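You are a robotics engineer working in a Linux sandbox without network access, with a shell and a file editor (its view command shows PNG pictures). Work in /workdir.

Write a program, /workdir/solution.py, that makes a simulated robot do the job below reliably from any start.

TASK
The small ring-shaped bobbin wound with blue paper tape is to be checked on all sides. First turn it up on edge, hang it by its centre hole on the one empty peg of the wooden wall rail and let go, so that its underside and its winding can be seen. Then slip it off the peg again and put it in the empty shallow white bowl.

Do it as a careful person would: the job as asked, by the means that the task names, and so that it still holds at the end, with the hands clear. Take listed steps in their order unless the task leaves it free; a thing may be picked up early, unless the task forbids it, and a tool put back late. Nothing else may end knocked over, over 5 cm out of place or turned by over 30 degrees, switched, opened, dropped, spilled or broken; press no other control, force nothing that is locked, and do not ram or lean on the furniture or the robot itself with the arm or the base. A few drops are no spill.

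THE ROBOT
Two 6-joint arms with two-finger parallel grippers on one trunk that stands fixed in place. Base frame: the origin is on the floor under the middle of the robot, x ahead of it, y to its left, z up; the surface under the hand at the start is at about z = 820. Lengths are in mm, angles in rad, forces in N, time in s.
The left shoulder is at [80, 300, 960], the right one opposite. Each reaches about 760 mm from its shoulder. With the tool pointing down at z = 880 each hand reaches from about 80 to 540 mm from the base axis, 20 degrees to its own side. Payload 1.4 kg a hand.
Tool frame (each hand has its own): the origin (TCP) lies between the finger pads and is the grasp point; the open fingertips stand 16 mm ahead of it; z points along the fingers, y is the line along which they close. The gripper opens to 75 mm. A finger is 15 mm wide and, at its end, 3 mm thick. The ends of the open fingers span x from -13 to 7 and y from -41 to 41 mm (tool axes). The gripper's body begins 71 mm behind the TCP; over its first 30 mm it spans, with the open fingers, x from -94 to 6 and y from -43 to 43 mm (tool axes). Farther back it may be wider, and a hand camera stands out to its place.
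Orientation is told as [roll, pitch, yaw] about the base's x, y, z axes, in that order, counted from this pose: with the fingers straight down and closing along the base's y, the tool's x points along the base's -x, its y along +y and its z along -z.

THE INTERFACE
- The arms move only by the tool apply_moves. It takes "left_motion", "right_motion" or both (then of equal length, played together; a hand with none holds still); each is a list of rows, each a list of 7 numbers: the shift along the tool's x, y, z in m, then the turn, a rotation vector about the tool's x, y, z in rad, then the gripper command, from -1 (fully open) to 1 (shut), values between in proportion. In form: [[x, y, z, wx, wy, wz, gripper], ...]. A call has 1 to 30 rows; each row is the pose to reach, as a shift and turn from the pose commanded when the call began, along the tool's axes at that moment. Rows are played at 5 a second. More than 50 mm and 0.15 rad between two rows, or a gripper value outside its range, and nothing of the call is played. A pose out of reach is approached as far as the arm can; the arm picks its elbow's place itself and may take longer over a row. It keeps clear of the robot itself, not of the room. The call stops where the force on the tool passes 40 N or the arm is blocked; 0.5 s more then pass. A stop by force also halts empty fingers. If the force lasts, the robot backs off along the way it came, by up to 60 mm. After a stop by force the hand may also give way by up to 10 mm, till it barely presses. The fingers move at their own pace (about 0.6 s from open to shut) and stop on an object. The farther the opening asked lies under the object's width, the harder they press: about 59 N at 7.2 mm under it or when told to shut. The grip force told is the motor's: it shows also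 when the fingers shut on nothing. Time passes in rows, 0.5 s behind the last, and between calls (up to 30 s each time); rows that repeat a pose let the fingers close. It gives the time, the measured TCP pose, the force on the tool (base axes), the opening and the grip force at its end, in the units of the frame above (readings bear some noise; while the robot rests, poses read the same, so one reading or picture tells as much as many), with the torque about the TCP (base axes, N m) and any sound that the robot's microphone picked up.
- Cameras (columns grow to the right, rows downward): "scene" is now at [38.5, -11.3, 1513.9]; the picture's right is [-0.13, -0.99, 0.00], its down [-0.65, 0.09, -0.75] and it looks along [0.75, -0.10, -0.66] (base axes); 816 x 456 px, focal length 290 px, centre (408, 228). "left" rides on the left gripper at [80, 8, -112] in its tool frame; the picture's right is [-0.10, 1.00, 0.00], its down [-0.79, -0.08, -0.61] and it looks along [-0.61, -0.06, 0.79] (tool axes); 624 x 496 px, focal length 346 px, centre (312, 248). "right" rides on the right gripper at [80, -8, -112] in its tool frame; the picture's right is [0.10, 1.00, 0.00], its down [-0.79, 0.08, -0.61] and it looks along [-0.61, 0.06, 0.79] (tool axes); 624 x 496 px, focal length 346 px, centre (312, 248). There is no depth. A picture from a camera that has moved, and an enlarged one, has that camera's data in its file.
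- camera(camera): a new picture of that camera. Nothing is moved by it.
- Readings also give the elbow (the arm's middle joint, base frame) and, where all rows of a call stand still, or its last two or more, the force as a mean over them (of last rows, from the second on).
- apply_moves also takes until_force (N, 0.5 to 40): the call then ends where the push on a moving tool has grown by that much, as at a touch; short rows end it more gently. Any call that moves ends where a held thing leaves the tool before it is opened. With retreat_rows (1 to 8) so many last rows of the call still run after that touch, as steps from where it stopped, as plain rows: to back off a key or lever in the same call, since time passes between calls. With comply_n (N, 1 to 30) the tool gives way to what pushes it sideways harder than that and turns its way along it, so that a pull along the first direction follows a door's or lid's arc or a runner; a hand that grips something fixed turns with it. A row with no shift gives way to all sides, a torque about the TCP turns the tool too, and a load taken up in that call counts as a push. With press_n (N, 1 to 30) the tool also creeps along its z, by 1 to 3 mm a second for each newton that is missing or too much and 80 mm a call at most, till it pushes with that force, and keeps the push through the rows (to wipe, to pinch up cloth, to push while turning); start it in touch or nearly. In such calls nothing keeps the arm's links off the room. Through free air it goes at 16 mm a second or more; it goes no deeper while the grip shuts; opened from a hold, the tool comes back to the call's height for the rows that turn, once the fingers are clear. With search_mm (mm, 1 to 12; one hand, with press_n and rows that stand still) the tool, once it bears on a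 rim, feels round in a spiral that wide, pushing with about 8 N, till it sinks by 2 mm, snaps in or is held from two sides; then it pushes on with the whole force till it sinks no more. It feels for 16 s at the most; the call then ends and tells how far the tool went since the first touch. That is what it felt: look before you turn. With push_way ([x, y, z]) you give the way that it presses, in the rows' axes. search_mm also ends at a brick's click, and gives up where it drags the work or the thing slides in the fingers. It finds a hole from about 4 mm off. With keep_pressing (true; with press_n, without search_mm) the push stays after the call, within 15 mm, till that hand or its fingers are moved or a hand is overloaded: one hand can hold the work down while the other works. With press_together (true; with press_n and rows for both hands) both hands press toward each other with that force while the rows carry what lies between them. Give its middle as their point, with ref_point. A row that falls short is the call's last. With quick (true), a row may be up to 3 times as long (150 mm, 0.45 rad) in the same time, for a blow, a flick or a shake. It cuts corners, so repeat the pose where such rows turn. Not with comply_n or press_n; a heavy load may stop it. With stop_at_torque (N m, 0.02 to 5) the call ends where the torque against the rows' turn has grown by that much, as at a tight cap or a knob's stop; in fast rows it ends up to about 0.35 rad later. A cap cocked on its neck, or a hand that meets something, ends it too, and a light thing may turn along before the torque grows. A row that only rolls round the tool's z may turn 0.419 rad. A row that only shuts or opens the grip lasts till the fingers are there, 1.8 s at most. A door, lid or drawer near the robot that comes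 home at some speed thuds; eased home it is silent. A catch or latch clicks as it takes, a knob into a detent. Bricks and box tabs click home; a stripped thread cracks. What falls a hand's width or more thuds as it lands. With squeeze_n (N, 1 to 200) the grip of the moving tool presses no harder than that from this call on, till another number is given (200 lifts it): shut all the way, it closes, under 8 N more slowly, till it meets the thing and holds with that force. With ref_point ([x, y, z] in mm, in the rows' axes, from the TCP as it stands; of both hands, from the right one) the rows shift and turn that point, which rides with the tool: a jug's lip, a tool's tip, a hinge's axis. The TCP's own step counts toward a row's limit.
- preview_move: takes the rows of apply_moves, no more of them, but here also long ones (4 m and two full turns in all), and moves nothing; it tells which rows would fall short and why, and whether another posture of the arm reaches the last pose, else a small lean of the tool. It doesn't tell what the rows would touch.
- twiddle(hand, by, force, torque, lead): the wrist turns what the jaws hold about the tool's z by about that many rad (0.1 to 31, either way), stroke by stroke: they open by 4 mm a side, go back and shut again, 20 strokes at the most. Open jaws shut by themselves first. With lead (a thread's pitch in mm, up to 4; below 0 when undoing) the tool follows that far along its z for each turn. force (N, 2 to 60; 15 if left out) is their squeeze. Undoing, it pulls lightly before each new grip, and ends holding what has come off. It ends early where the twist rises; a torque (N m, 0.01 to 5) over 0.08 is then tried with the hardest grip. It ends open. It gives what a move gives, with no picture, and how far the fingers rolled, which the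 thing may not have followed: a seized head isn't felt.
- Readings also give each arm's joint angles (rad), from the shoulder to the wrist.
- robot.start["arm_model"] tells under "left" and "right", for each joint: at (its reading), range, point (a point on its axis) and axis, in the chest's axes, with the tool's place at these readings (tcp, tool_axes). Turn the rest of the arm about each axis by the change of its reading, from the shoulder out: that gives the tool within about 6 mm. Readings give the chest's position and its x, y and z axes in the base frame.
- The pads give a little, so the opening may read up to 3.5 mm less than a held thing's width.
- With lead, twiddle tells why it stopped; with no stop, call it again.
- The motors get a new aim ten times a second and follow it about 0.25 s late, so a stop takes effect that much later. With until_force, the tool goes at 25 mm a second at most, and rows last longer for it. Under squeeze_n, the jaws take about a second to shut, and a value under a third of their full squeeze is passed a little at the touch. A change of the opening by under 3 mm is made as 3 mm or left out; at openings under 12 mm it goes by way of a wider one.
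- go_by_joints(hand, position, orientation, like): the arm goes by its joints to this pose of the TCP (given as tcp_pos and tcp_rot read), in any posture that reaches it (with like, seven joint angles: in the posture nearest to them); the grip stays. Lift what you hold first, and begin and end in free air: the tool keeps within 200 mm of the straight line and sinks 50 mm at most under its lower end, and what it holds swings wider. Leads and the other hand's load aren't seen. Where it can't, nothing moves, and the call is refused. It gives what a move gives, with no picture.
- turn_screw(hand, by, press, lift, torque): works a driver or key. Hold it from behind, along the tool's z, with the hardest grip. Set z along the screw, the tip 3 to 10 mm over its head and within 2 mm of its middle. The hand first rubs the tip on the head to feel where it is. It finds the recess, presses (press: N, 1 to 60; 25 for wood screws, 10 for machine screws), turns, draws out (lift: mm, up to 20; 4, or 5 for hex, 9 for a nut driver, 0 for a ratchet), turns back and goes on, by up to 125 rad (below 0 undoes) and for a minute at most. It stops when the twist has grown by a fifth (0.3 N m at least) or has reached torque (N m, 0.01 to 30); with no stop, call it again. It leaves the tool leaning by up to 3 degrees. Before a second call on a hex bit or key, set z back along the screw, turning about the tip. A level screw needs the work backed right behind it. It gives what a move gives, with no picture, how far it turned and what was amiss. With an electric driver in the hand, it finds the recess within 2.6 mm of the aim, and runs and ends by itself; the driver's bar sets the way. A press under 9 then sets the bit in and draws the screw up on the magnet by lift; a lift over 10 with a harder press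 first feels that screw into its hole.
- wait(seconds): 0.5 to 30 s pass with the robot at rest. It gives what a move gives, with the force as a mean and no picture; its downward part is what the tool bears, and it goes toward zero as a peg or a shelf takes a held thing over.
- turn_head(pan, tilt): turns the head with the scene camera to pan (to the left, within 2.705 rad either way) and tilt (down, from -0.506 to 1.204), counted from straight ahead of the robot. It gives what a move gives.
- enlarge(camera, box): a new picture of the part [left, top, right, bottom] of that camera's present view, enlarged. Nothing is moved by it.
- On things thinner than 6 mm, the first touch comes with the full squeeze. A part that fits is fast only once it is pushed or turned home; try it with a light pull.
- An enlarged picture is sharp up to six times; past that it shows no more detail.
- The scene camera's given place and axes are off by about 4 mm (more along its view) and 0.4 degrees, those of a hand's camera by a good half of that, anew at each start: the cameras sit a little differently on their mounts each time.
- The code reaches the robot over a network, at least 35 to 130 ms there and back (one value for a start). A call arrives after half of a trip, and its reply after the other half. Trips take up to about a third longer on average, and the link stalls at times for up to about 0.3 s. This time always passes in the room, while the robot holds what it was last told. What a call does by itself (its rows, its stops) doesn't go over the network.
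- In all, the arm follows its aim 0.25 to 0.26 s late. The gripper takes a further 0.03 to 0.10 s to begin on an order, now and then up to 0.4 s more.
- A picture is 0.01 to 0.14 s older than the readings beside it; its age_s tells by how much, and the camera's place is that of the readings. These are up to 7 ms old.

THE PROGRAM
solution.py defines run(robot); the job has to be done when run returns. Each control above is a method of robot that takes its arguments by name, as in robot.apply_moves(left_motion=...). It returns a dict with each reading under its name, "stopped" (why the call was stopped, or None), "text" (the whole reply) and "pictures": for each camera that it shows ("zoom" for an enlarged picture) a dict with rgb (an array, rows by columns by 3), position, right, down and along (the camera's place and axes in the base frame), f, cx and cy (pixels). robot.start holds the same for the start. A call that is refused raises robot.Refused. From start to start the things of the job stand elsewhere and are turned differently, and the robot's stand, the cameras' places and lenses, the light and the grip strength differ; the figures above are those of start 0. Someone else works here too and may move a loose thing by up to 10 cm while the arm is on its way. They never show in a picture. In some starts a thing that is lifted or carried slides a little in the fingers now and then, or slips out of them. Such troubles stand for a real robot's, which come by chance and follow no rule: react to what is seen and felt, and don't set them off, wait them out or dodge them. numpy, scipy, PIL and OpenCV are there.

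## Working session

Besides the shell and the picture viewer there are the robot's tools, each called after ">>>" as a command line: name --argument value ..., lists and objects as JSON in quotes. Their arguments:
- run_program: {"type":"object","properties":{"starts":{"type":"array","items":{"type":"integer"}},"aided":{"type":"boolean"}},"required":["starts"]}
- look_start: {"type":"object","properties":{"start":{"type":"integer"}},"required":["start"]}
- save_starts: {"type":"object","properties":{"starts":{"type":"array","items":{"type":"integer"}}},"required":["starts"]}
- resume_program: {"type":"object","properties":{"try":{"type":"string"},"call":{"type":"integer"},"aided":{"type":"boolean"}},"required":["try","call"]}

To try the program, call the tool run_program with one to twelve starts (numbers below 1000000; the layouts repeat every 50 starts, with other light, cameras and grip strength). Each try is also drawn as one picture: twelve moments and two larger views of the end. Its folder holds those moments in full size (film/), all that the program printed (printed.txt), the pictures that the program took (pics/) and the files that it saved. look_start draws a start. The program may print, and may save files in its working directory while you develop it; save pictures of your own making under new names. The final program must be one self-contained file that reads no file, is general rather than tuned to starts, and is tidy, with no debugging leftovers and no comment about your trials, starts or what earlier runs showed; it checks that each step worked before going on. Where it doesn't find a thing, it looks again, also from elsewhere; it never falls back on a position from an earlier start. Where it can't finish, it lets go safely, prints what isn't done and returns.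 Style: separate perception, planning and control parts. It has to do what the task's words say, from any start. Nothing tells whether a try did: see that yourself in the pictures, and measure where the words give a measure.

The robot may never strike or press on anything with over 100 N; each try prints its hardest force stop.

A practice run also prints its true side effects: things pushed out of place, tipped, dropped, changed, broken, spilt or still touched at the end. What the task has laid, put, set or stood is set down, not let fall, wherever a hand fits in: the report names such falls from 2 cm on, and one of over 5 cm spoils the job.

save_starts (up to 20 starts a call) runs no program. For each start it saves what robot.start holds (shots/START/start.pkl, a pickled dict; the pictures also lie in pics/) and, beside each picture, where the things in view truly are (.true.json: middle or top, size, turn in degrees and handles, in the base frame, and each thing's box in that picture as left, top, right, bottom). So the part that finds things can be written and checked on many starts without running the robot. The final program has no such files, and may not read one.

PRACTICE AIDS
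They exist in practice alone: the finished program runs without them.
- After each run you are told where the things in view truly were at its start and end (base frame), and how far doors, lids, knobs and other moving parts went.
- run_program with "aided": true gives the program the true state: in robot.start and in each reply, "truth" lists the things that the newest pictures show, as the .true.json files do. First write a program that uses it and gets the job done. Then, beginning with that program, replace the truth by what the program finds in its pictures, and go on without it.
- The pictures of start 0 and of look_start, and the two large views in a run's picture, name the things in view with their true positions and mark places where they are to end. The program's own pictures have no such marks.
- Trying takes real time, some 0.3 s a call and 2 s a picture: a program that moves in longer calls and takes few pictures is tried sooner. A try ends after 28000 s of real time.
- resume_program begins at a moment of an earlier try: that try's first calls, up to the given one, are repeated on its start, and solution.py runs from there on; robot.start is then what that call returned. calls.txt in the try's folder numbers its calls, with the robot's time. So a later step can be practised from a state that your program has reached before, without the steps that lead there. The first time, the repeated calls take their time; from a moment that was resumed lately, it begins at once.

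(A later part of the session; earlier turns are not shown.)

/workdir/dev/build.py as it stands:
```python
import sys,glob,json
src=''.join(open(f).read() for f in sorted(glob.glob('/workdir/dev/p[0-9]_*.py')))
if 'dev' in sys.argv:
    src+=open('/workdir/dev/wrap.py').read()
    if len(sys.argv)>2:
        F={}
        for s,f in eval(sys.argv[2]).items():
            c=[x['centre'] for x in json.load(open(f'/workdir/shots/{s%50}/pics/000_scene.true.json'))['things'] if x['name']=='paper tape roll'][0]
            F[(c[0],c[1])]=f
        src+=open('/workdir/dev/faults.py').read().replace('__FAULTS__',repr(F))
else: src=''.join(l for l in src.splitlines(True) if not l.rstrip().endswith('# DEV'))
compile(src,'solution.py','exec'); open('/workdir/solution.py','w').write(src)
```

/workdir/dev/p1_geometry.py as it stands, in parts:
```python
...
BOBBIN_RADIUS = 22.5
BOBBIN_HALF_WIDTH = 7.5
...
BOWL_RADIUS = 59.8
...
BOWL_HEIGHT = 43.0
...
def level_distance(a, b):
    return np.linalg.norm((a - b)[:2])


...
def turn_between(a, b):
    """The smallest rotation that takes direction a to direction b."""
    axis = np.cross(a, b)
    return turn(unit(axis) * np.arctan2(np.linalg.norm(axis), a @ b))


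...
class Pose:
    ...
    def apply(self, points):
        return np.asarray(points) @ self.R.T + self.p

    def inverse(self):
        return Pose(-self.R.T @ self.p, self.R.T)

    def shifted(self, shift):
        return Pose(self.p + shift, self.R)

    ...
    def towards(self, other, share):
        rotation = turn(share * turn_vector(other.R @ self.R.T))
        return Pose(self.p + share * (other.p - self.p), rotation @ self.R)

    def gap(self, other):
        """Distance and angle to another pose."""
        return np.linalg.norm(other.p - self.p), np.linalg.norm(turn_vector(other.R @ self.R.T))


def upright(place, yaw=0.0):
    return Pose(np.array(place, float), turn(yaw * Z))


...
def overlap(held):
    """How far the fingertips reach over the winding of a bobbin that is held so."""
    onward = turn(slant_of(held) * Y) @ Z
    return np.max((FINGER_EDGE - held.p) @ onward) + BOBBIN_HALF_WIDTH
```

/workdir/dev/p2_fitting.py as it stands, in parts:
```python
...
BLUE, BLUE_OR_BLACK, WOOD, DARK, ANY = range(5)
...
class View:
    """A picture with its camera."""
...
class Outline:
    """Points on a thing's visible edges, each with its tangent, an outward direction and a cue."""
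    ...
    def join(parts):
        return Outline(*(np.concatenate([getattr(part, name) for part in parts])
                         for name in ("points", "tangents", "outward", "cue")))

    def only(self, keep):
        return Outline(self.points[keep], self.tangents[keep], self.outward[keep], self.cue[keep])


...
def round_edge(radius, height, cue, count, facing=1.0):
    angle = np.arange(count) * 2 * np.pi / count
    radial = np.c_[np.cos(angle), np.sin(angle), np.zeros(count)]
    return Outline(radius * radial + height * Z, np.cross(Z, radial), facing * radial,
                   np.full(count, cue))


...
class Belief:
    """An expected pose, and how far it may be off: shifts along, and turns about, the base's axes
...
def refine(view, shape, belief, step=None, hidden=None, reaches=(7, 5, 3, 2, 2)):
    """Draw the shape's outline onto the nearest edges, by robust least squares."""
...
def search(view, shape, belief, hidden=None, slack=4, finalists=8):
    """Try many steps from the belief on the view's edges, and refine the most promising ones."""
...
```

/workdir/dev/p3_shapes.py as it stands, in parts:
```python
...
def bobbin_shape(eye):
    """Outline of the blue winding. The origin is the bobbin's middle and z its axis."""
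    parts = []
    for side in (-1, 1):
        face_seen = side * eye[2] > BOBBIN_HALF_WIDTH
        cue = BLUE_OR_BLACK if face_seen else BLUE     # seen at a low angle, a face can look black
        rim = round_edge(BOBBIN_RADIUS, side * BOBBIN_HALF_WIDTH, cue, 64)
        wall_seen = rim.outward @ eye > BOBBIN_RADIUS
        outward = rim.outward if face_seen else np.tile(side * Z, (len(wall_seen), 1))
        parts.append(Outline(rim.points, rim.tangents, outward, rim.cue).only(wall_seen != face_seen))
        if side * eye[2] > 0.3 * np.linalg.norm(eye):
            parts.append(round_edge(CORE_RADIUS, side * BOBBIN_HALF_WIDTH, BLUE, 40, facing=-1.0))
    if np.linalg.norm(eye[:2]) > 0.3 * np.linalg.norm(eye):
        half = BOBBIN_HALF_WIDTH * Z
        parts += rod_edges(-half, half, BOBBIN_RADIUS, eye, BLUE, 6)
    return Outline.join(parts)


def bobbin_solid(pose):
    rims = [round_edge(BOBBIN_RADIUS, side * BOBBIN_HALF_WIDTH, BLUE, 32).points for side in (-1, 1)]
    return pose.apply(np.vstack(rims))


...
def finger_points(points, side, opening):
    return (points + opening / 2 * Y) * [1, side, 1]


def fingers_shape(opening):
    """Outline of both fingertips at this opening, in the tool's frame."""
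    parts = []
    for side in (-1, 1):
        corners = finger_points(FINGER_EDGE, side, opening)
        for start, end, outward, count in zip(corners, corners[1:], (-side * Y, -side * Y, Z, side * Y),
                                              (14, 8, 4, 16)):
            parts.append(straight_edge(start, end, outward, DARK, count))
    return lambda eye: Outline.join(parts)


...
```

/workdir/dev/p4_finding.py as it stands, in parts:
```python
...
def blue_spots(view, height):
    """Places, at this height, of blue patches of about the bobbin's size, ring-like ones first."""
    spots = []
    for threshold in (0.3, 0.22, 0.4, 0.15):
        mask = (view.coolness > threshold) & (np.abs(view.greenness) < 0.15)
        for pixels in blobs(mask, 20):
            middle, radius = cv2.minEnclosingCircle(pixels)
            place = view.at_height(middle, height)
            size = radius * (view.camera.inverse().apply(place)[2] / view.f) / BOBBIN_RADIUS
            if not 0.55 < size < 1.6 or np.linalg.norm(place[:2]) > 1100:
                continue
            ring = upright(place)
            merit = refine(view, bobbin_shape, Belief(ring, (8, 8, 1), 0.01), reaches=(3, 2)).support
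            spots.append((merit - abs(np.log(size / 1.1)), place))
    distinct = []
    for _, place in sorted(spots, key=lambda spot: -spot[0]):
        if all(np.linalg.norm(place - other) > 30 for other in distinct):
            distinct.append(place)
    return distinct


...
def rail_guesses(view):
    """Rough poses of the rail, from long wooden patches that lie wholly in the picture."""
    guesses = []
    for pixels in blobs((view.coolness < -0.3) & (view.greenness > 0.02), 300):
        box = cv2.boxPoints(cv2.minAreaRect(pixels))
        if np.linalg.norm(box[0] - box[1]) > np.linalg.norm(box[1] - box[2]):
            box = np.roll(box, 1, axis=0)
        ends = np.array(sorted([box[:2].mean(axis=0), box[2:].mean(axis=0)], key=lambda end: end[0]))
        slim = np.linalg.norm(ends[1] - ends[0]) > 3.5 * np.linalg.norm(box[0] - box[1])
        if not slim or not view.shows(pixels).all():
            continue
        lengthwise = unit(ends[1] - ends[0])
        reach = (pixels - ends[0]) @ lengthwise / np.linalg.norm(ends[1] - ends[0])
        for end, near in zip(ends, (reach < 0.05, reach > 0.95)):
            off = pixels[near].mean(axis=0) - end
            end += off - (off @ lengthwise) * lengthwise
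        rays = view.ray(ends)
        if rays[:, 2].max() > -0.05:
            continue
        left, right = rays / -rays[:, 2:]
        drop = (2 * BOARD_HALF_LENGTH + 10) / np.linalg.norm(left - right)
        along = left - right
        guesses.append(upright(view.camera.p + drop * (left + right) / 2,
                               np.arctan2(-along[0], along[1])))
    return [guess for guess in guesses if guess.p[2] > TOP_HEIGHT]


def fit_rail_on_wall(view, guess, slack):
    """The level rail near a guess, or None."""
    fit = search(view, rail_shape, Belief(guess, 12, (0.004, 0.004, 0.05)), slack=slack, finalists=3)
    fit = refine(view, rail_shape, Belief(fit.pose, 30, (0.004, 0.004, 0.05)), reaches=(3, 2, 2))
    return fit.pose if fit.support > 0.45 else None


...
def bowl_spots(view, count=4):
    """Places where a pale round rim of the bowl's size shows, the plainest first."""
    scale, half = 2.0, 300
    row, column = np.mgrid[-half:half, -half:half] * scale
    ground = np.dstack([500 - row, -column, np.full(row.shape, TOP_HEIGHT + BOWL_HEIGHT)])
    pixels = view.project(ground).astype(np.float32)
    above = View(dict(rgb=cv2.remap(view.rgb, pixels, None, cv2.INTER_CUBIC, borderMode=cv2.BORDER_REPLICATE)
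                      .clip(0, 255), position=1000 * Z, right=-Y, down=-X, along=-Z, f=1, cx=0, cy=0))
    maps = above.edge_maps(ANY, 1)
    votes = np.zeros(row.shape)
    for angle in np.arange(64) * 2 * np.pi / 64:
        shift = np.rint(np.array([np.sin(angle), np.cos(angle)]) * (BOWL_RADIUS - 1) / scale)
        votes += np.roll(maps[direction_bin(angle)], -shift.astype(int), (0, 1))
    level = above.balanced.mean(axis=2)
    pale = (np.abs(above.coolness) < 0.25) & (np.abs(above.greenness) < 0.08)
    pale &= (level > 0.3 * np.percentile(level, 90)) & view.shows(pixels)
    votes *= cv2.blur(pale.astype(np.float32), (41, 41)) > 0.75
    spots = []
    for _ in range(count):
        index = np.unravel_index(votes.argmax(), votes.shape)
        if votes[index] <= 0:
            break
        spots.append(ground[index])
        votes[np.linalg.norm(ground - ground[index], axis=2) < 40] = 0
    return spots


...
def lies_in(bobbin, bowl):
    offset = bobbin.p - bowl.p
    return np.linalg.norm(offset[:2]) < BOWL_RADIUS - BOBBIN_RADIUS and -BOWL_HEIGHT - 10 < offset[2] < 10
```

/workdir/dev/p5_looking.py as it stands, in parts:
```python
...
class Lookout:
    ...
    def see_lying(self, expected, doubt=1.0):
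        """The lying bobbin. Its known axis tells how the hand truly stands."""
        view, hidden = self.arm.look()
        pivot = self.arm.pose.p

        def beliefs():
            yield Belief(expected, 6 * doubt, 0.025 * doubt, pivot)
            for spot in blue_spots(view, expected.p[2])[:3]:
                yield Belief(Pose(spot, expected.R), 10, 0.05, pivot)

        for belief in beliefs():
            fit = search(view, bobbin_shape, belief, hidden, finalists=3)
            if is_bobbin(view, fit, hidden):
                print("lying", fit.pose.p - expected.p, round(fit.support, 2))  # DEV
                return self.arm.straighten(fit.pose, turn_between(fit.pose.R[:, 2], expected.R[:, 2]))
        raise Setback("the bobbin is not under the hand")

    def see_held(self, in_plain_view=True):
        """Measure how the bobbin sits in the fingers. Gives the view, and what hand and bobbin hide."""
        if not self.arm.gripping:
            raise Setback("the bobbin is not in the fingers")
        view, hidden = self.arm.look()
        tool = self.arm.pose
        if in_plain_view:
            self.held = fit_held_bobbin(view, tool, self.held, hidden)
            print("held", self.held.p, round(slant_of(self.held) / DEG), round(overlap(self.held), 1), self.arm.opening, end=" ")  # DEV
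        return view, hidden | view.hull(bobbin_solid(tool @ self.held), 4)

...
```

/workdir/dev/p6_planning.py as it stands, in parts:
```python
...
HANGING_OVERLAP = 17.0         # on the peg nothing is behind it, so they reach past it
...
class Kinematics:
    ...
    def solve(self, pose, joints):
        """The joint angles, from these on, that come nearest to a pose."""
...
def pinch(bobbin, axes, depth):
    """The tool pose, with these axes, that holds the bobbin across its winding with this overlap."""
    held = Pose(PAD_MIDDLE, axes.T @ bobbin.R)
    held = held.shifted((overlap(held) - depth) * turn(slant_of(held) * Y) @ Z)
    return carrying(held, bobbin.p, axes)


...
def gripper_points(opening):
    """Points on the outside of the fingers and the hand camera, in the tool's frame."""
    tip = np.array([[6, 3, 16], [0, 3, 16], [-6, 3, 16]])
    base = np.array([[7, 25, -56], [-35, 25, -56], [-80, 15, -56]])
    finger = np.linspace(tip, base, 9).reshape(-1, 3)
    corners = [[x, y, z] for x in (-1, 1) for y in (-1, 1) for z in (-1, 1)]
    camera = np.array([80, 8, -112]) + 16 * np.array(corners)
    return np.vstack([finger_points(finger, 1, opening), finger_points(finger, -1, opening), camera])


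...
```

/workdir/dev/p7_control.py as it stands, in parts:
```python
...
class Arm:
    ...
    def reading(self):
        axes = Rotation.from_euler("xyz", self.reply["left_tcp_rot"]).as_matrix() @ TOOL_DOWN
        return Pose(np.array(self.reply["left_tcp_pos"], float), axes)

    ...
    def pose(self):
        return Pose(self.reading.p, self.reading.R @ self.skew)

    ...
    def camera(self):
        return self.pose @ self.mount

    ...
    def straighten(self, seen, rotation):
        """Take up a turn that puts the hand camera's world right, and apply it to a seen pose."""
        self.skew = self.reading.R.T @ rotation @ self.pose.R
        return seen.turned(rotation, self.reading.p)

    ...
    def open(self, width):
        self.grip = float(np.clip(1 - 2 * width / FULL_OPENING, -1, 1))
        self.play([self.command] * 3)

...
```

```bash
cd /workdir && sed -n 980,1400p solution.py
```

```text
    def __init__(self, robot):
        self.robot = robot
        self.kinematics = Kinematics(robot.start)
        self.reply = robot.start
        self.skew = np.eye(3)
        self.command = self.reading
        self.grip = -1.0
        self.sag = np.zeros(6)     # what each joint lags by besides, whichever way it turns
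        self.calibrated = False
        first = robot.start["pictures"].get("left") or robot.camera(camera="left")["pictures"]["left"]
        self.mount = self.reading.inverse() @ View(first).camera

    @property
    def reading(self):
        axes = Rotation.from_euler("xyz", self.reply["left_tcp_rot"]).as_matrix() @ TOOL_DOWN
        return Pose(np.array(self.reply["left_tcp_pos"], float), axes)

    @property
    def pose(self):
        return Pose(self.reading.p, self.reading.R @ self.skew)

    @property
    def camera(self):
        return self.pose @ self.mount

    @property
    def opening(self):
        return float(self.reply["left_grip_width"])

    @property
    def gripping(self):
        """Whether the shut fingers stand about as far apart as the bobbin is wide."""
        return self.grip > 0.9 and 2 * HOLE_RADIUS < self.opening < 2 * BOBBIN_RADIUS + 4

    def as_read(self, pose):
        return Pose(pose.p, pose.R @ self.skew.T)

    def reaches(self, pose, spare):
        return self.kinematics.reaches(self.as_read(pose), spare)

    def joints(self, pose):
        return self.kinematics.solve(pose, np.array(self.reply["left_joint angles"])[self.kinematics.real])

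    def look(self):
        """A hand camera view, and the mask of the gripper in it."""
        view = View(self.robot.camera(camera="left")["pictures"]["left"])
        view.camera = self.camera
        return view, hand_mask(view, self.pose, self.opening)

    def calibrate(self):
        """Correct the camera's place on the gripper by where it shows the fingertips."""
        if self.calibrated:
            return
        view, _ = self.look()
        belief = Belief(self.pose, 2.5, 0.002)
        fit = search(view, fingers_shape(self.opening), belief, slack=2, finalists=2)
        if fit.support > 0.6:
            self.mount, self.calibrated = fit.pose.inverse() @ view.camera, True

    def straighten(self, seen, rotation):
        """Take up a turn that puts the hand camera's world right, and apply it to a seen pose."""
        self.skew = self.reading.R.T @ rotation @ self.pose.R
        return seen.turned(rotation, self.reading.p)

    def play(self, commands, **options):
        """Command these poses, a row each."""
        for first in range(0, len(commands), 30):
            part = commands[first:first + 30]
            steps = [self.command.inverse() @ command for command in part]
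            rows = [[*map(float, step.p / 1000), *map(float, turn_vector(step.R)), self.grip]
                    for step in steps]
            self.reply = self.robot.apply_moves(left_motion=rows, **options)
            self.command = part[-1]
            if self.reply["stopped"]:
                self.command = self.reading
                self.sag = np.zeros(6)
                raise Setback(f"the move was stopped: {self.reply['stopped']}")

    def glide(self, target, step):
        """Go straight to a pose. Each joint is commanded ahead by its friction's lag."""
        start, target = self.reading, self.as_read(target)
        distance, angle = start.gap(target)
        count = int(max(2, np.ceil(distance / step), np.ceil(angle / 0.06)))
        joints = turning_point = self.joints(start)
        lead = self.joints(self.command) - joints
        heading = np.zeros(len(joints))
        commands = [self.command]
        for share in np.arange(1, count + 1) / count:
            joints = self.kinematics.solve(start.towards(target, share ** 2 * (3 - 2 * share)), joints)
            ahead = joints - turning_point
            heading = np.where(np.abs(ahead) > 0.002, np.sign(ahead), heading)
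            turning_point = np.where(heading * ahead > 0, joints, turning_point)
            lead = np.where(heading, self.sag + heading * JOINT_LAG, lead)
            command, last = self.kinematics.forward(joints + lead)[0], commands[-1]
            parts = int(np.ceil(max(np.divide(last.gap(command), (45.0, 0.14)).max(), 1e-6)))
            commands += [last.towards(command, part / parts) for part in range(1, parts + 1)]
        self.play(commands[1:] + commands[-1:])
        surprise = self.joints(self.command) - self.joints(self.reading) - lead
        self.sag = np.clip(self.sag + 0.4 * np.abs(heading) * surprise, -0.015, 0.015)

    def move(self, target, step=TRAVEL_STEP, within=None):
        """Go to a pose, and with within (mm) make up for what the arm falls short."""
        self.glide(target, step)
        for _ in range(2 if within else 0):
            if self.pose.gap(target)[0] <= within:
                break
            self.glide(target, FINE_STEP)
        if self.pose.gap(target)[0] > (8 if within else 25):
            raise Setback("the arm did not get to its place")

    def open(self, width):
        self.grip = float(np.clip(1 - 2 * width / FULL_OPENING, -1, 1))
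        self.play([self.command] * 3)

    def shut(self):
        self.grip = 1.0
        self.play([self.command] * 6, squeeze_n=SQUEEZE)

    def rest(self, seconds):
        self.reply = self.robot.wait(seconds=seconds)


class Head:
    """The scene camera."""

    def __init__(self, robot):
        self.robot = robot
        self.view = None

    def look(self, pan, tilt):
        self.robot.turn_head(pan=float(np.clip(pan, -2.6, 2.6)), tilt=float(np.clip(tilt, -0.45, 1.2)))
        self.view = View(self.robot.camera(camera="scene")["pictures"]["scene"])
        return self.view

    def sweep(self, tilt):
        """Views ahead and then to either side."""
        for pan, nod in ((0.3, 0.0), (0.8, 0.0), (-0.4, 0.0), (0.3, 0.3), (0.3, -0.3)):
            yield self.look(pan, tilt + nod)

    def close_up(self, place, radius):
        """An enlarged view of the room within a radius of a place."""
        view = self.view
        distance = view.camera.inverse().apply(place)[2]
        half = view.size / view.size[0] * max(view.f * radius / max(distance, 1.0), view.size[0] / 12)
        half = np.minimum(half, view.size / 2)
        middle = np.clip(view.project(place), half, view.size - half)
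        box = [int(round(edge)) for edge in np.r_[middle - half, middle + half]]
        return View(self.robot.enlarge(camera="scene", box=box)["pictures"]["zoom"])


# ======================================================================================
# The job
# ======================================================================================

MOST_STEPS = 40
MOST_SETBACKS = 8
CRUISE_HEIGHT = TOP_HEIGHT + 120
# Places in the peg's frame: of the bobbin's middle on its way along the peg, and of the tool.
BEFORE_TIP = PEG_TIP + [-22, 0, -1]
OVER_BEND = PEG_BEND + [-2, 0, 4]
ALONG_PEG = np.array([BEFORE_TIP - 20 * X, [HANG_DEPTH - 8, 0, -HANG_DROP]])
STAND_OFFS = [PEG_TIP + [-65, aside, -35] for aside in (0, -25, 25)]


class Job:
    """The steps of the job, each checked by the cameras before the next begins."""

    def __init__(self, robot):
        self.arm = Arm(robot)
        self.eyes = Lookout(Head(robot), self.arm)
        self.stand_offs = cycle(STAND_OFFS)
        self.taken_from = None     # the tool's pose when it last took the lying bobbin
        self.on_peg = False        # whether the peg may be through the bobbin
        self.has_hung = False
        self.was_set_down = False

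    def advance(self):
        """Do the next step from the state that things are in, and tell whether the job is done."""
        if self.eyes.rail is None:
            self.eyes.find_rail()
        if self.arm.gripping and self.has_hung:
            self.put_in_bowl()
        elif self.arm.gripping:
            self.hang()
        elif self.on_peg:
            self.take_off(self.check_hanging())
        else:
            self.eyes.find_bowl()
            bobbin = self.eyes.find_bobbin()
            if self.was_set_down and lies_in(bobbin, self.eyes.bowl):
                return True
            self.pick_up(bobbin)
        return False

    def pick_up(self, bobbin):
        """Take the bobbin from where it lies, and lift it."""
        arm, eyes = self.arm, self.eyes
        sunk = lies_in(bobbin, eyes.bowl)
        rise = (45 if sunk else 30) * Z
        self.travel(plan_hover(arm, plan_pick(arm, bobbin, eyes.bowl).shifted(75 * Z)))
        arm.calibrate()
        arm.open(BOWL_OPENING if sunk else GRASP_OPENING)
        bobbin, axes = self.settle_over(eyes.see_lying(bobbin, 2.5), rise)
        for _ in range(3):
            arm.move(pinch(bobbin, axes, LYING_OVERLAP), FINE_STEP, within=1.5)
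            if not sunk:           # the bowl's rim would hide it now
                bobbin = eyes.see_lying(bobbin)
            grasp = pinch(bobbin, axes, LYING_OVERLAP)
            if not 2 < grasp.gap(arm.pose)[0] < 10:
                break
        if level_distance(grasp.p, arm.pose.p) > 4 or abs(grasp.p[2] - arm.pose.p[2]) > 5:
            raise Setback("the bobbin is not between the fingers")
        self.taken_from = arm.pose
        self.take(bobbin)
        arm.move(arm.pose.shifted(rise), FINE_STEP)
        eyes.see_held()
        if overlap(eyes.held) < LEAST_OVERLAP:
            self.put_back()
            raise Setback("the bobbin slid in the fingers")

    def settle_over(self, bobbin, rise):
        """Bring the open fingers over the lying bobbin. Gives its pose and the tool's axes."""
        arm, eyes = self.arm, self.eyes
        for _ in range(4):
            grasp = plan_pick(arm, bobbin, eyes.bowl)
            if level_distance(grasp.p, arm.pose.p) > 40:
                arm.move(plan_hover(arm, grasp.shifted(75 * Z)))
            arm.move(grasp.shifted(rise), within=3)
            arm.calibrate()
            bobbin = eyes.see_lying(bobbin)
            if level_distance(pinch(bobbin, grasp.R, LYING_OVERLAP).p, arm.pose.p) < 6:
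                return bobbin, grasp.R
        raise Setback("the hand did not settle over the bobbin")

    def hang(self):
        """Turn the held bobbin up on edge, thread it on the peg and let go."""
        arm, eyes = self.arm, self.eyes
        self.face_peg(next(self.stand_offs))
        eyes.see_held_at_peg(3.0)
        axes = plan_at_peg(arm, eyes.peg, slant_of(eyes.held), ALONG_PEG)
        self.bring_to(BEFORE_TIP, axes, 4.0)
        self.on_peg = True
        self.bring_to(OVER_BEND, axes, 5.0)
        self.bring_to([HANG_DEPTH, 0, -1], axes, 6.0)
        self.bring_to([HANG_DEPTH, 0, 2 - HANG_DROP], axes, 6.0)
        self.leave_peg()

    def check_hanging(self):
        """Stand off from the peg, and see whether the bobbin hangs there by itself."""
        for place in STAND_OFFS:
            self.face_peg(place)
            self.arm.rest(3.0)
            bobbin = self.eyes.see_hanging(2.0)
            if bobbin is not None:
                self.has_hung = True
                return bobbin
        self.on_peg = False
        raise Setback("the bobbin does not hang on the peg")

    def take_off(self, bobbin):
        """Take the hanging bobbin, with a hold that suits the bowl, and slip it off the peg."""
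        arm, eyes = self.arm, self.eyes
        eyes.find_bowl()
        slant = pitch_of(plan_at_bowl(arm, eyes.bowl, EASY_PITCH))
        axes = plan_at_peg(arm, eyes.peg, slant, ALONG_PEG)
        bobbin = self.settle_before(bobbin, axes, 35, 4.0)
        bobbin = self.settle_before(bobbin, axes, 0, 2.5)
        self.take(bobbin)
        self.bring_to([eyes.held_at_peg[0], 0, 0], axes, 5.0)
        if overlap(eyes.held) < LEAST_OVERLAP:
            raise Setback("the bobbin slid in the fingers")
        self.bring_to(OVER_BEND, axes, 5.0)
        arm.move(carrying(eyes.held, eyes.peg.apply(BEFORE_TIP), axes), FINE_STEP)
        eyes.see_held()
        self.on_peg = False

    def settle_before(self, bobbin, axes, distance, tolerance):
        """Bring the open fingers to a distance short of the hanging bobbin. Gives its pose."""
        short = self.eyes.peg.R @ [-distance, 0, 0]
        for _ in range(4):
            self.arm.move(pinch(bobbin, axes, HANGING_OVERLAP).shifted(short), FINE_STEP, within=2)
            bobbin = self.eyes.see_hanging()
            if bobbin is None:
                raise Setback("the hanging bobbin was lost from sight")
            if pinch(bobbin, axes, HANGING_OVERLAP).shifted(short).gap(self.arm.pose)[0] < tolerance:
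                return bobbin
        raise Setback("the hand did not settle at the hanging bobbin")

    def put_in_bowl(self):
        """Set the held bobbin down on the bowl's floor and let go."""
        arm, eyes = self.arm, self.eyes
        axes = plan_at_bowl(arm, eyes.bowl, slant_of(eyes.held))
        self.travel(plan_hover(arm, standing_on(eyes.held, eyes.bowl.p + 35 * Z, axes)))
        eyes.see_bowl(*eyes.see_held(), 2.5)
        axes = plan_at_bowl(arm, eyes.bowl, slant_of(eyes.held))
        self.lower_to(8.0, axes)
        self.lower_to(2.0 - BOWL_DEPTH, axes)
        arm.open(BOWL_OPENING)
        self.was_set_down = True
        self.stand_clear()

    def lower_to(self, height, axes):
        """Move the held bobbin to a height over the middle of the bowl's rim, till it is there."""
        arm, eyes = self.arm, self.eyes
        for _ in range(3):
            arm.move(standing_on(eyes.held, eyes.bowl.p + height * Z, axes), FINE_STEP, within=2.5)
            eyes.see_bowl(*eyes.see_held(in_plain_view=height > 0))
            off = standing_on(eyes.held, eyes.bowl.p + height * Z, axes).gap(arm.pose)[0]
            if off < 4:
                break
        if off > 8:
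            raise Setback("the bobbin did not get to its place at the bowl")

    def take(self, bobbin):
        """Shut the fingers on the bobbin between them."""
        self.eyes.held = self.arm.pose.inverse() @ bobbin
        self.was_set_down = False
        self.arm.shut()
        if not self.arm.gripping:
            raise Setback("the fingers did not shut on the bobbin")

    def put_back(self):
        """Set the held bobbin down where it was taken from."""
        arm, there = self.arm, self.taken_from
        self.travel(plan_hover(arm, there.shifted(30 * Z)))
        slid = max(0.0, LYING_OVERLAP - overlap(self.eyes.held))
        arm.move(there.shifted(slid * Z), FINE_STEP)
        arm.open(BOWL_OPENING)

    def bring_to(self, place, axes, tolerance):
        """Move the held bobbin's middle to a place in the peg's frame, till it is seen there."""
        for _ in range(4):
            target = carrying(self.eyes.held, self.eyes.peg.apply(place), axes)
            self.arm.move(target, FINE_STEP, within=3)
            off = np.linalg.norm(self.eyes.see_held_at_peg() - place)
            if off < tolerance:
                return
            if off > 20:
                break
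        raise Setback("the bobbin did not get to its place at the peg")

    def face_peg(self, place):
        """Go to a place in the peg's frame, with the hand camera looking at the peg."""
        peg = self.eyes.peg
        self.travel(Pose(peg.apply(place), plan_at_peg(self.arm, peg, 15 * DEG, [place])))

    def leave_peg(self):
        """Draw back along the peg. A held bobbin is let go first if the peg will carry it."""
        arm, peg = self.arm, self.eyes.peg
        place = self.eyes.held_at_peg
        if not arm.gripping or (place[0] > PEG_BEND[0] and np.hypot(*place[1:]) < HOLE_RADIUS):
            arm.open(GRASP_OPENING)
        if place[0] > BEFORE_TIP[0] + 5:
            arm.move(arm.pose.shifted(peg.R @ [BEFORE_TIP[0] - place[0], 0, 0]), 2 * FINE_STEP)
        self.on_peg = not arm.gripping

    def travel(self, target):
        """Go to a pose in free air, high over the things on the furniture."""
        arm = self.arm
        if level_distance(target.p, arm.pose.p) > 60:
            if arm.pose.p[2] < TOP_HEIGHT + BOWL_HEIGHT:
                arm.move(arm.pose.shifted(40 * Z), 2 * FINE_STEP)
            for end in (arm.pose, target):
                if end.p[2] < CRUISE_HEIGHT - 10:
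                    arm.move(plan_hover(arm, end.shifted((CRUISE_HEIGHT - end.p[2]) * Z)))
        arm.move(target)

    def stand_clear(self):
        """Take the hand up and ahead of its shoulder, out of the head camera's way."""
        shoulder = self.arm.kinematics.points[0]
        place = np.array([shoulder[0] + 340, shoulder[1] + 20, CRUISE_HEIGHT + 40])
        self.travel(Pose(place, attitude(0.0, 35 * DEG)))

    def recover(self):
        """After a setback, get the hand into free air and look anew for what it is to go to."""
        arm = self.arm
        if self.on_peg:
            self.leave_peg()
        elif arm.gripping:
            over_top = np.r_[self.taken_from.p[:2], CRUISE_HEIGHT]
            self.travel(plan_hover(arm, Pose(over_top, self.taken_from.R)))
            if self.has_hung:
                self.eyes.find_bowl()
            else:
                self.eyes.find_rail()
        else:
            arm.open(BOWL_OPENING)
            self.stand_clear()

    def give_up(self):
        """Leave the bobbin where it is safe, and take the hand away."""
        if self.on_peg:
            self.leave_peg()
        if self.arm.gripping:
            self.put_back()
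        self.stand_clear()


def run(robot):
    job = Job(robot)
    setbacks, upset = 0, False
    for _ in range(MOST_STEPS):
        try:
            if upset:
                job.recover()
            upset = False
            if job.advance():
                print("Done: the bobbin has hung on the peg and now lies in the bowl.")
                return
        except (Setback, robot.Refused) as trouble:
            print(f"Setback: {trouble}.")
            setbacks, upset = setbacks + 1, True
            if setbacks == MOST_SETBACKS:
                break
    try:
        job.give_up()
    except (Setback, robot.Refused) as trouble:
        print(f"Not done: the hand is not clear, as {trouble}.")
    if not job.has_hung:
        print("Not done: the bobbin has not hung on the peg.")
    print("Not done: the bobbin was not seen to lie in the bowl.")
```

```bash
cd /workdir/dev && cp -r . /tmp/dev_backup && cat > /tmp/wrapfix.py <<'EOF'
import glob
R = [
("""        parts.append(Outline(rim.points, rim.tangents, outward, rim.cue).only(wall_seen != face_seen))
""","""        rim = Outline(rim.points, rim.tangents, outward, rim.cue)
        parts.append(rim.only(wall_seen != face_seen))
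"""),
("""    rims = [round_edge(BOBBIN_RADIUS, side * BOBBIN_HALF_WIDTH, BLUE, 32).points for side in (-1, 1)]
    return pose.apply(np.vstack(rims))
""","""    rims = [round_edge(BOBBIN_RADIUS, side * BOBBIN_HALF_WIDTH, BLUE, 32) for side in (-1, 1)]
    return pose.apply(Outline.join(rims).points)
"""),
("""        for start, end, outward, count in zip(corners, corners[1:], (-side * Y, -side * Y, Z, side * Y),
                                              (14, 8, 4, 16)):
""","""        outwards = (-side * Y, -side * Y, Z, side * Y)
        for start, end, outward, count in zip(corners, corners[1:], outwards, (14, 8, 4, 16)):
"""),
("""            ring = upright(place)
            merit = refine(view, bobbin_shape, Belief(ring, (8, 8, 1), 0.01), reaches=(3, 2)).support
""","""            lying = Belief(upright(place), (8, 8, 1), 0.01)
            merit = refine(view, bobbin_shape, lying, reaches=(3, 2)).support
"""),
("""        ends = np.array(sorted([box[:2].mean(axis=0), box[2:].mean(axis=0)], key=lambda end: end[0]))
""","""        ends = box.reshape(2, 2, 2).mean(axis=1)
        ends = ends[np.argsort(ends[:, 0])]
"""),
("""    fit = search(view, rail_shape, Belief(guess, 12, (0.004, 0.004, 0.05)), slack=slack, finalists=3)
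    fit = refine(view, rail_shape, Belief(fit.pose, 30, (0.004, 0.004, 0.05)), reaches=(3, 2, 2))
""","""    tilt = (0.004, 0.004, 0.05)
    fit = search(view, rail_shape, Belief(guess, 12, tilt), slack=slack, finalists=3)
    fit = refine(view, rail_shape, Belief(fit.pose, 30, tilt), reaches=(3, 2, 2))
"""),
("""    above = View(dict(rgb=cv2.remap(view.rgb, pixels, None, cv2.INTER_CUBIC, borderMode=cv2.BORDER_REPLICATE)
                      .clip(0, 255), position=1000 * Z, right=-Y, down=-X, along=-Z, f=1, cx=0, cy=0))
""","""    rgb = cv2.remap(view.rgb, pixels, None, cv2.INTER_CUBIC, borderMode=cv2.BORDER_REPLICATE)
    above = View(dict(rgb=rgb.clip(0, 255), position=1000 * Z, right=-Y, down=-X, along=-Z,
                      f=1, cx=0, cy=0))
"""),
("""    offset = bobbin.p - bowl.p
    return np.linalg.norm(offset[:2]) < BOWL_RADIUS - BOBBIN_RADIUS and -BOWL_HEIGHT - 10 < offset[2] < 10
""","""    within_wall = level_distance(bobbin.p, bowl.p) < BOWL_RADIUS - BOBBIN_RADIUS
    return within_wall and -BOWL_HEIGHT - 10 < bobbin.p[2] - bowl.p[2] < 10
"""),
("""                return self.arm.straighten(fit.pose, turn_between(fit.pose.R[:, 2], expected.R[:, 2]))
""","""                rotation = turn_between(fit.pose.R[:, 2], expected.R[:, 2])
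                return self.arm.straighten(fit.pose, rotation)
"""),
("""Measure how the bobbin sits in the fingers. Gives the view, and what hand and bobbin hide.""",
 """Measure how the bobbin sits in the fingers. Gives the view and what is hidden in it."""),
("""The tool pose, with these axes, that holds the bobbin across its winding with this overlap.""",
 """The tool pose, with these axes, that holds the bobbin's winding with this overlap."""),
("""    return np.vstack([finger_points(finger, 1, opening), finger_points(finger, -1, opening), camera])
""","""    return np.vstack([finger_points(finger, side, opening) for side in (-1, 1)] + [camera])
"""),
("""        first = robot.start["pictures"].get("left") or robot.camera(camera="left")["pictures"]["left"]
        self.mount = self.reading.inverse() @ View(first).camera
""","""        self.mount = self.reading.inverse() @ View(robot.start["pictures"]["left"]).camera
"""),
("""        return self.kinematics.solve(pose, np.array(self.reply["left_joint angles"])[self.kinematics.real])
""","""        present = np.array(self.reply["left_joint angles"])[self.kinematics.real]
        return self.kinematics.solve(pose, present)
"""),
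("""            joints = self.kinematics.solve(start.towards(target, share ** 2 * (3 - 2 * share)), joints)
""","""            eased = share ** 2 * (3 - 2 * share)
            joints = self.kinematics.solve(start.towards(target, eased), joints)
"""),
("""        self.robot.turn_head(pan=float(np.clip(pan, -2.6, 2.6)), tilt=float(np.clip(tilt, -0.45, 1.2)))
""","""        self.robot.turn_head(pan=pan, tilt=tilt)
"""),
("""        half = view.size / view.size[0] * max(view.f * radius / max(distance, 1.0), view.size[0] / 12)
        half = np.minimum(half, view.size / 2)
""","""        share = np.clip(view.f * radius / max(distance, 1.0) / view.size[0], 1 / 12, 1 / 2)
        half = share * view.size
"""),
("""            if pinch(bobbin, axes, HANGING_OVERLAP).shifted(short).gap(self.arm.pose)[0] < tolerance:
""","""            target = pinch(bobbin, axes, HANGING_OVERLAP).shifted(short)
            if target.gap(self.arm.pose)[0] < tolerance:
"""),
]
files = sorted(glob.glob('/workdir/dev/p[0-9]_*.py'))
src = {f: open(f).read() for f in files}
for a,b in R:
    hits=[f for f in files if a in src[f]]
    if len(hits)!=1: print('MISS',len(hits),a[:70]); continue
    src[hits[0]]=src[hits[0]].replace(a,b)
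for f in files: open(f,'w').write(src[f])
EOF
python3 /tmp/wrapfix.py; tail -c 300 p5_looking.py | cat -A | tail -5; grep -n "# DEV" p*.py; cat wrap.py
```

```text
.p - self.bowl.p, turn_vector(fit.pose.R @ self.bowl.R.T) / DEG, round(fit.support, 2), fit.count)  # DEV$
        if fit.support < 0.55 or fit.count < 40:$
            raise Setback("the bowl is not under the hand")$
        self.bowl = self.arm.straighten(fit.pose, turn_between(fit.pose.R[:, 2], Z))$
p4_finding.py:80:    print(round(max(f.support for f in fits), 2), end=" ")  # DEV
p5_looking.py:41:                    print("head peg", self.peg.apply([-35, 0, 4]))  # DEV
p5_looking.py:51:                    print("head bowl", self.bowl.p)  # DEV
p5_looking.py:60:                    print("head bobbin", bobbin.p, bobbin.R[:, 2])  # DEV
p5_looking.py:77:                print("lying", fit.pose.p - expected.p, round(fit.support, 2))  # DEV
p5_looking.py:90:            print("held", self.held.p, round(slant_of(self.held) / DEG), round(overlap(self.held), 1), self.arm.opening, end=" ")  # DEV
p5_looking.py:97:        print("rail", fit.pose.apply(self.peg_place * Y + PEG_TIP) - self.peg.apply(PEG_TIP), turn_vector(fit.pose.R @ self.rail.R.T) / DEG, round(fit.support, 2), fit.count, end=" ")  # DEV
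p5_looking.py:105:        print("at peg", self.held_at_peg)  # DEV
p5_looking.py:116:        print("hanging", place, self.peg.R.T @ fit.pose.R[:, 2], round(fit.support, 2))  # DEV
p5_looking.py:124:        print("bowl", fit.pose.p - self.bowl.p, turn_vector(fit.pose.R @ self.bowl.R.T) / DEG, round(fit.support, 2), fit.count)  # DEV
p7_control.py:74:        print("mount", self.pose.inverse().apply(fit.pose.p), round(fit.support, 2))  # DEV
p8_job.py:59:            print("pick off", grasp.p - arm.pose.p, round(pitch_of(grasp.R) / DEG))  # DEV
p8_job.py:68:        print()  # DEV
p8_job.py:127:        print()  # DEV
p8_job.py:163:            print("bowl off", standing_on(eyes.held, eyes.bowl.p + height * Z, axes).p - arm.pose.p, round(pitch_of(axes) / DEG))  # DEV

import json as _json, time as _time
np.set_printoptions(precision=1,suppress=True,linewidth=200)
_run=run
class _Log:
    def __init__(s,r): s.r=r; s.start=r.start; s.Refused=r.Refused; s.n=0; s.f=open('log.jsonl','w')
    def __getattr__(s,name):
        def call(**k):
            r=getattr(s.r,name)(**k); s.n+=1
            tr=[t for t in r.get('truth',[]) if 'centre' in t and (('tape roll' in t['name'] and not (t['centre'][2]==1104 and t.get('yaw')==-90 and t['centre'][1]>400)) or 'bead dish' in t['name'])]
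            s.f.write(_json.dumps(dict(n=s.n,name=name,args=k,r={a:b for a,b in r.items() if a.startswith('left') or a=='clock'},stopped=r['stopped'],truth=tr,text=r['text'][:200]),default=lambda o:o.tolist())+'\n'); s.f.flush()
            if r['stopped']: print('   STOP',s.n,r['stopped'])
            if name=='camera' and k['camera']=='left': print(f'[{s.n}]',*[('dish ' if 'dish' in t['name'] else '')+'%d,%d,%d/%d'%(*t['centre'],t.get('tilt',0)) for t in tr],end=' ')
            return r
        return call
def run(robot):
    import contextlib,traceback
    t=_time.time()
    with open('dev.txt','w') as f, contextlib.redirect_stdout(f):
        try: _run(_Log(robot))
        except Exception: traceback.print_exc(file=f)
    L=open('dev.txt').read().splitlines()
    for l in L:
        for key in ('Setback','Not done','Done','STOP','Error'):
            if key in l: print(l[l.index(key):][:150]); break
    print('real',round(_time.time()-t),'cpu',round(_time.process_time()))
```

```bash
cd /workdir/dev && head -3 p6_planning.py && printf '\n\n' >> p5_looking.py && python3 build.py && awk 'length>100 {print FNR": "$0}' ../solution.py; python3 - <<'EOF'
import re
s=open('/workdir/solution.py').read()
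print('triple blanks',len(re.findall(r'\n\n\n\n',s)),'trailing ws',len(re.findall(r' +\n',s)))
for m in re.finditer(r'(.*)\n(.*)\n(# ={20,})\n# (\w.*)',s): print(repr(m.group(1)),repr(m.group(2)),m.group(4))
print([l for l in s.splitlines() if 'print(' in l])
EOF
python3 build.py dev
```

```text
# ======================================================================================
# Planning
# ======================================================================================
triple blanks 0 trailing ws 0
'from scipy.spatial.transform import Rotation' '' Geometry
'' '' Perception: pictures, and fitting a known outline to the edges in them
'' '' Perception: the shapes of the things, each as seen from an eye in its own frame
'' '' Perception: finding the things in a picture
'' '' Perception: what is known of the room, and the looks that keep it up to date
'' '' Planning
'' '' Control
'' '' The job
['                print("Done: the bobbin has hung on the peg and now lies in the bowl.")', '            print(f"Setback: {trouble}.")', '        print(f"Not done: the hand is not clear, as {trouble}.")', '        print("Not done: the bobbin has not hung on the peg.")', '    print("Not done: the bobbin was not seen to lie in the bowl.")']
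```

>>> run_program --starts '[38,39]'

```text
start 38: the program ran to its end; ended at 120 s after 86 calls; force stops 0; side effects: none; picture: runs/015_start38/film.png
truly, at the start (base frame, mm): paper tape roll middle [407.0, 157.0, 827.0], turned 161.0 degrees; fourth tape peg top [750.0, 345.0, 1119.0], turned -90.0 degrees; bead dish top [562.0, 15.0, 827.0], turned 173.0 degrees; yellow card leaf middle [365.0, 353.0, 764.0], turned to 158.0 degrees (shut 180.0, open 0.0); folded card middle [365.0, 350.0, 750.0], turned -95.0 degrees; stirring stick middle [513.0, -245.0, 821.0], turned -6.0 degrees; cotton rag middle [493.0, -427.0, 821.0], its own corners [[386.0, -330.0, 821.0], [394.0, -528.0, 821.0], [593.0, -520.0, 821.0], [585.0, -323.0, 821.0]], 100% lying open; paint cup middle [533.0, -170.0, 851.0], turned -90.0 degrees; green card leaf middle [360.0, 478.0, 764.0], turned to 158.0 degrees (shut 180.0, open 0.0); folded card middle [360.0, 475.0, 750.0], turned -87.0 degrees; card tag middle [210.0, 350.0, 750.0], turned -81.0 degrees; top right craft chest drawer middle [492.0, -359.0, 661.0], slid to 0.0 (shut 0.0, open 343.0); card tag middle [220.0, 435.0, 750.0], turned -94.0 degrees; seal embosser ram middle [646.0, 325.0, 771.0], slid to 0.0 (shut 0.0, open 6.0); water jug middle [673.0, -289.0, 883.0], turned 70.0 degrees; seal embosser middle [665.0, 324.0, 776.0], turned -93.0 degrees
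truly, at the end (base frame, mm): paper tape roll middle [560.0, 16.0, 834.0], turned 157.0 degrees; fourth tape peg top [750.0, 345.0, 1119.0], turned -90.0 degrees; bead dish top [562.0, 15.0, 827.0], turned 173.0 degrees; stirring stick middle [513.0, -245.0, 821.0], turned -6.0 degrees; cotton rag middle [493.0, -427.0, 821.0], its own corners [[386.0, -330.0, 821.0], [394.0, -528.0, 821.0], [593.0, -520.0, 821.0], [585.0, -323.0, 821.0]], 100% lying open; paint cup middle [533.0, -170.0, 851.0], turned -90.0 degrees; yellow card leaf middle [365.0, 353.0, 764.0], turned to 158.0 degrees (shut 180.0, open 0.0); folded card middle [365.0, 350.0, 750.0], turned -95.0 degrees; top right craft chest drawer middle [492.0, -359.0, 661.0], slid to 0.0 (shut 0.0, open 343.0); green card leaf middle [360.0, 478.0, 764.0], turned to 158.0 degrees (shut 180.0, open 0.0); folded card middle [360.0, 475.0, 750.0], turned -87.0 degrees; water jug middle [673.0, -289.0, 883.0], turned 70.0 degrees; card tag middle [210.0, 350.0, 750.0], turned -81.0 degrees; card tag middle [220.0, 435.0, 750.0], turned -94.0 degrees; seal embosser lever middle [691.0, 323.0, 819.0], turned to -0.0 degrees (shut 0.0, open 24.0); water mister middle [730.0, -370.0, 878.0], turned -90.0 degrees
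truly, parts that move: yellow card leaf turns from 180 (shut) to 0 (open) degrees: 158 at the start, 158 to 158 on the way, 158 at the end; green card leaf turns from 180 (shut) to 0 (open) degrees: 158 at the start, 158 to 158 on the way, 158 at the end; top right craft chest drawer slides from 0 (shut) to 343 (open) mm: 0 at the start, 0 to 0 on the way, 0 at the end; seal embosser ram slides from 0 (shut) to 6 (open) mm: 0 at the start, 0 to 0 on the way, 0 at the end; seal embosser lever turns from 0 (shut) to 24 (open) degrees: -0 at the start, -0 to -0 on the way, -0 at the end; top left craft chest drawer slides from 0 (shut) to 343 (open) mm: 0 at the start, 0 to 0 on the way, 0 at the end; mister button slides from 0 (shut) to 7 (open) mm: -0 at the start, -0 to -0 on the way, -0 at the end; corner rounder lever turns from 0 (shut) to 24 (open) degrees: -0 at the start, -0 to -0 on the way, -0 at the end
Done: the bobbin has hung on the peg and now lies in the bowl.
real 159 cpu 32

start 39: the program ran to its end; ended at 120 s after 84 calls; force stops 0; side effects: none; picture: runs/015_start39/film.png
truly, at the start (base frame, mm): paper tape roll middle [502.0, 101.0, 827.0], turned 0.0 degrees; fourth tape peg top [800.0, 345.0, 1119.0], turned -90.0 degrees; bead dish top [540.0, -49.0, 827.0], turned 167.0 degrees; stirring stick middle [467.0, -245.0, 821.0], turned -6.0 degrees; yellow card leaf middle [415.0, 353.0, 764.0], turned to 158.0 degrees (shut 180.0, open 0.0); folded card middle [415.0, 350.0, 750.0], turned -95.0 degrees; paint cup middle [487.0, -170.0, 851.0], turned -90.0 degrees; card tag middle [260.0, 350.0, 750.0], turned -81.0 degrees; cotton rag middle [543.0, -427.0, 821.0], its own corners [[436.0, -330.0,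 821.0], [444.0, -528.0, 821.0], [643.0, -520.0, 821.0], [635.0, -323.0, 821.0]], 100% lying open; green card leaf middle [410.0, 478.0, 764.0], turned to 158.0 degrees (shut 180.0, open 0.0); folded card middle [410.0, 475.0, 750.0], turned -87.0 degrees; card tag middle [270.0, 435.0, 750.0], turned -94.0 degrees; top right craft chest drawer middle [542.0, -359.0, 661.0], slid to 0.0 (shut 0.0, open 343.0); bead dish middle [540.0, -49.0, 842.0], turned 167.0 degrees; ink pad lid middle [485.0, 585.0, 762.0], turned -78.0 degrees; ink pad middle [485.0, 585.0, 756.0], turned -78.0 degrees
truly, at the end (base frame, mm): paper tape roll middle [539.0, -49.0, 834.0], turned -11.0 degrees; fourth tape peg top [800.0, 345.0, 1119.0], turned -90.0 degrees; bead dish top [540.0, -49.0, 827.0], turned 167.0 degrees; stirring stick middle [467.0, -245.0, 821.0], turned -6.0 degrees; paint cup middle [487.0, -170.0, 851.0], turned -90.0 degrees; cotton rag middle [543.0, -427.0, 821.0], its own corners [[436.0, -330.0, 821.0], [444.0, -528.0, 821.0], [643.0, -520.0, 821.0], [635.0, -323.0, 821.0]], 100% lying open; yellow card leaf middle [415.0, 353.0, 764.0], turned to 158.0 degrees (shut 180.0, open 0.0); folded card middle [415.0, 350.0, 750.0], turned -95.0 degrees; green card leaf middle [410.0, 478.0, 764.0], turned to 158.0 degrees (shut 180.0, open 0.0); card tag middle [260.0, 350.0, 750.0], turned -81.0 degrees; folded card middle [410.0, 475.0, 750.0], turned -87.0 degrees; top right craft chest drawer middle [542.0, -359.0, 661.0], slid to 0.0 (shut 0.0, open 343.0); card tag middle [270.0, 435.0, 750.0], turned -94.0 degrees; bead dish middle [540.0, -49.0, 842.0], turned 167.0 degrees; card tag middle [265.0, 515.0, 750.0], turned -84.0 degrees; water jug middle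 [723.0, -289.0, 883.0], turned 70.0 degrees
truly, parts that move: yellow card leaf turns from 180 (shut) to 0 (open) degrees: 158 at the start, 158 to 158 on the way, 158 at the end; green card leaf turns from 180 (shut) to 0 (open) degrees: 158 at the start, 158 to 158 on the way, 158 at the end; top right craft chest drawer slides from 0 (shut) to 343 (open) mm: 0 at the start, 0 to 0 on the way, 0 at the end; top left craft chest drawer slides from 0 (shut) to 343 (open) mm: 0 at the start, 0 to 0 on the way, 0 at the end; seal embosser lever turns from 0 (shut) to 24 (open) degrees: -0 at the start, -0 to -0 on the way, -0 at the end; corner rounder lever turns from 0 (shut) to 24 (open) degrees: -0 at the start, -0 to -0 on the way, -0 at the end
Done: the bobbin has hung on the peg and now lies in the bowl.
real 164 cpu 34
```

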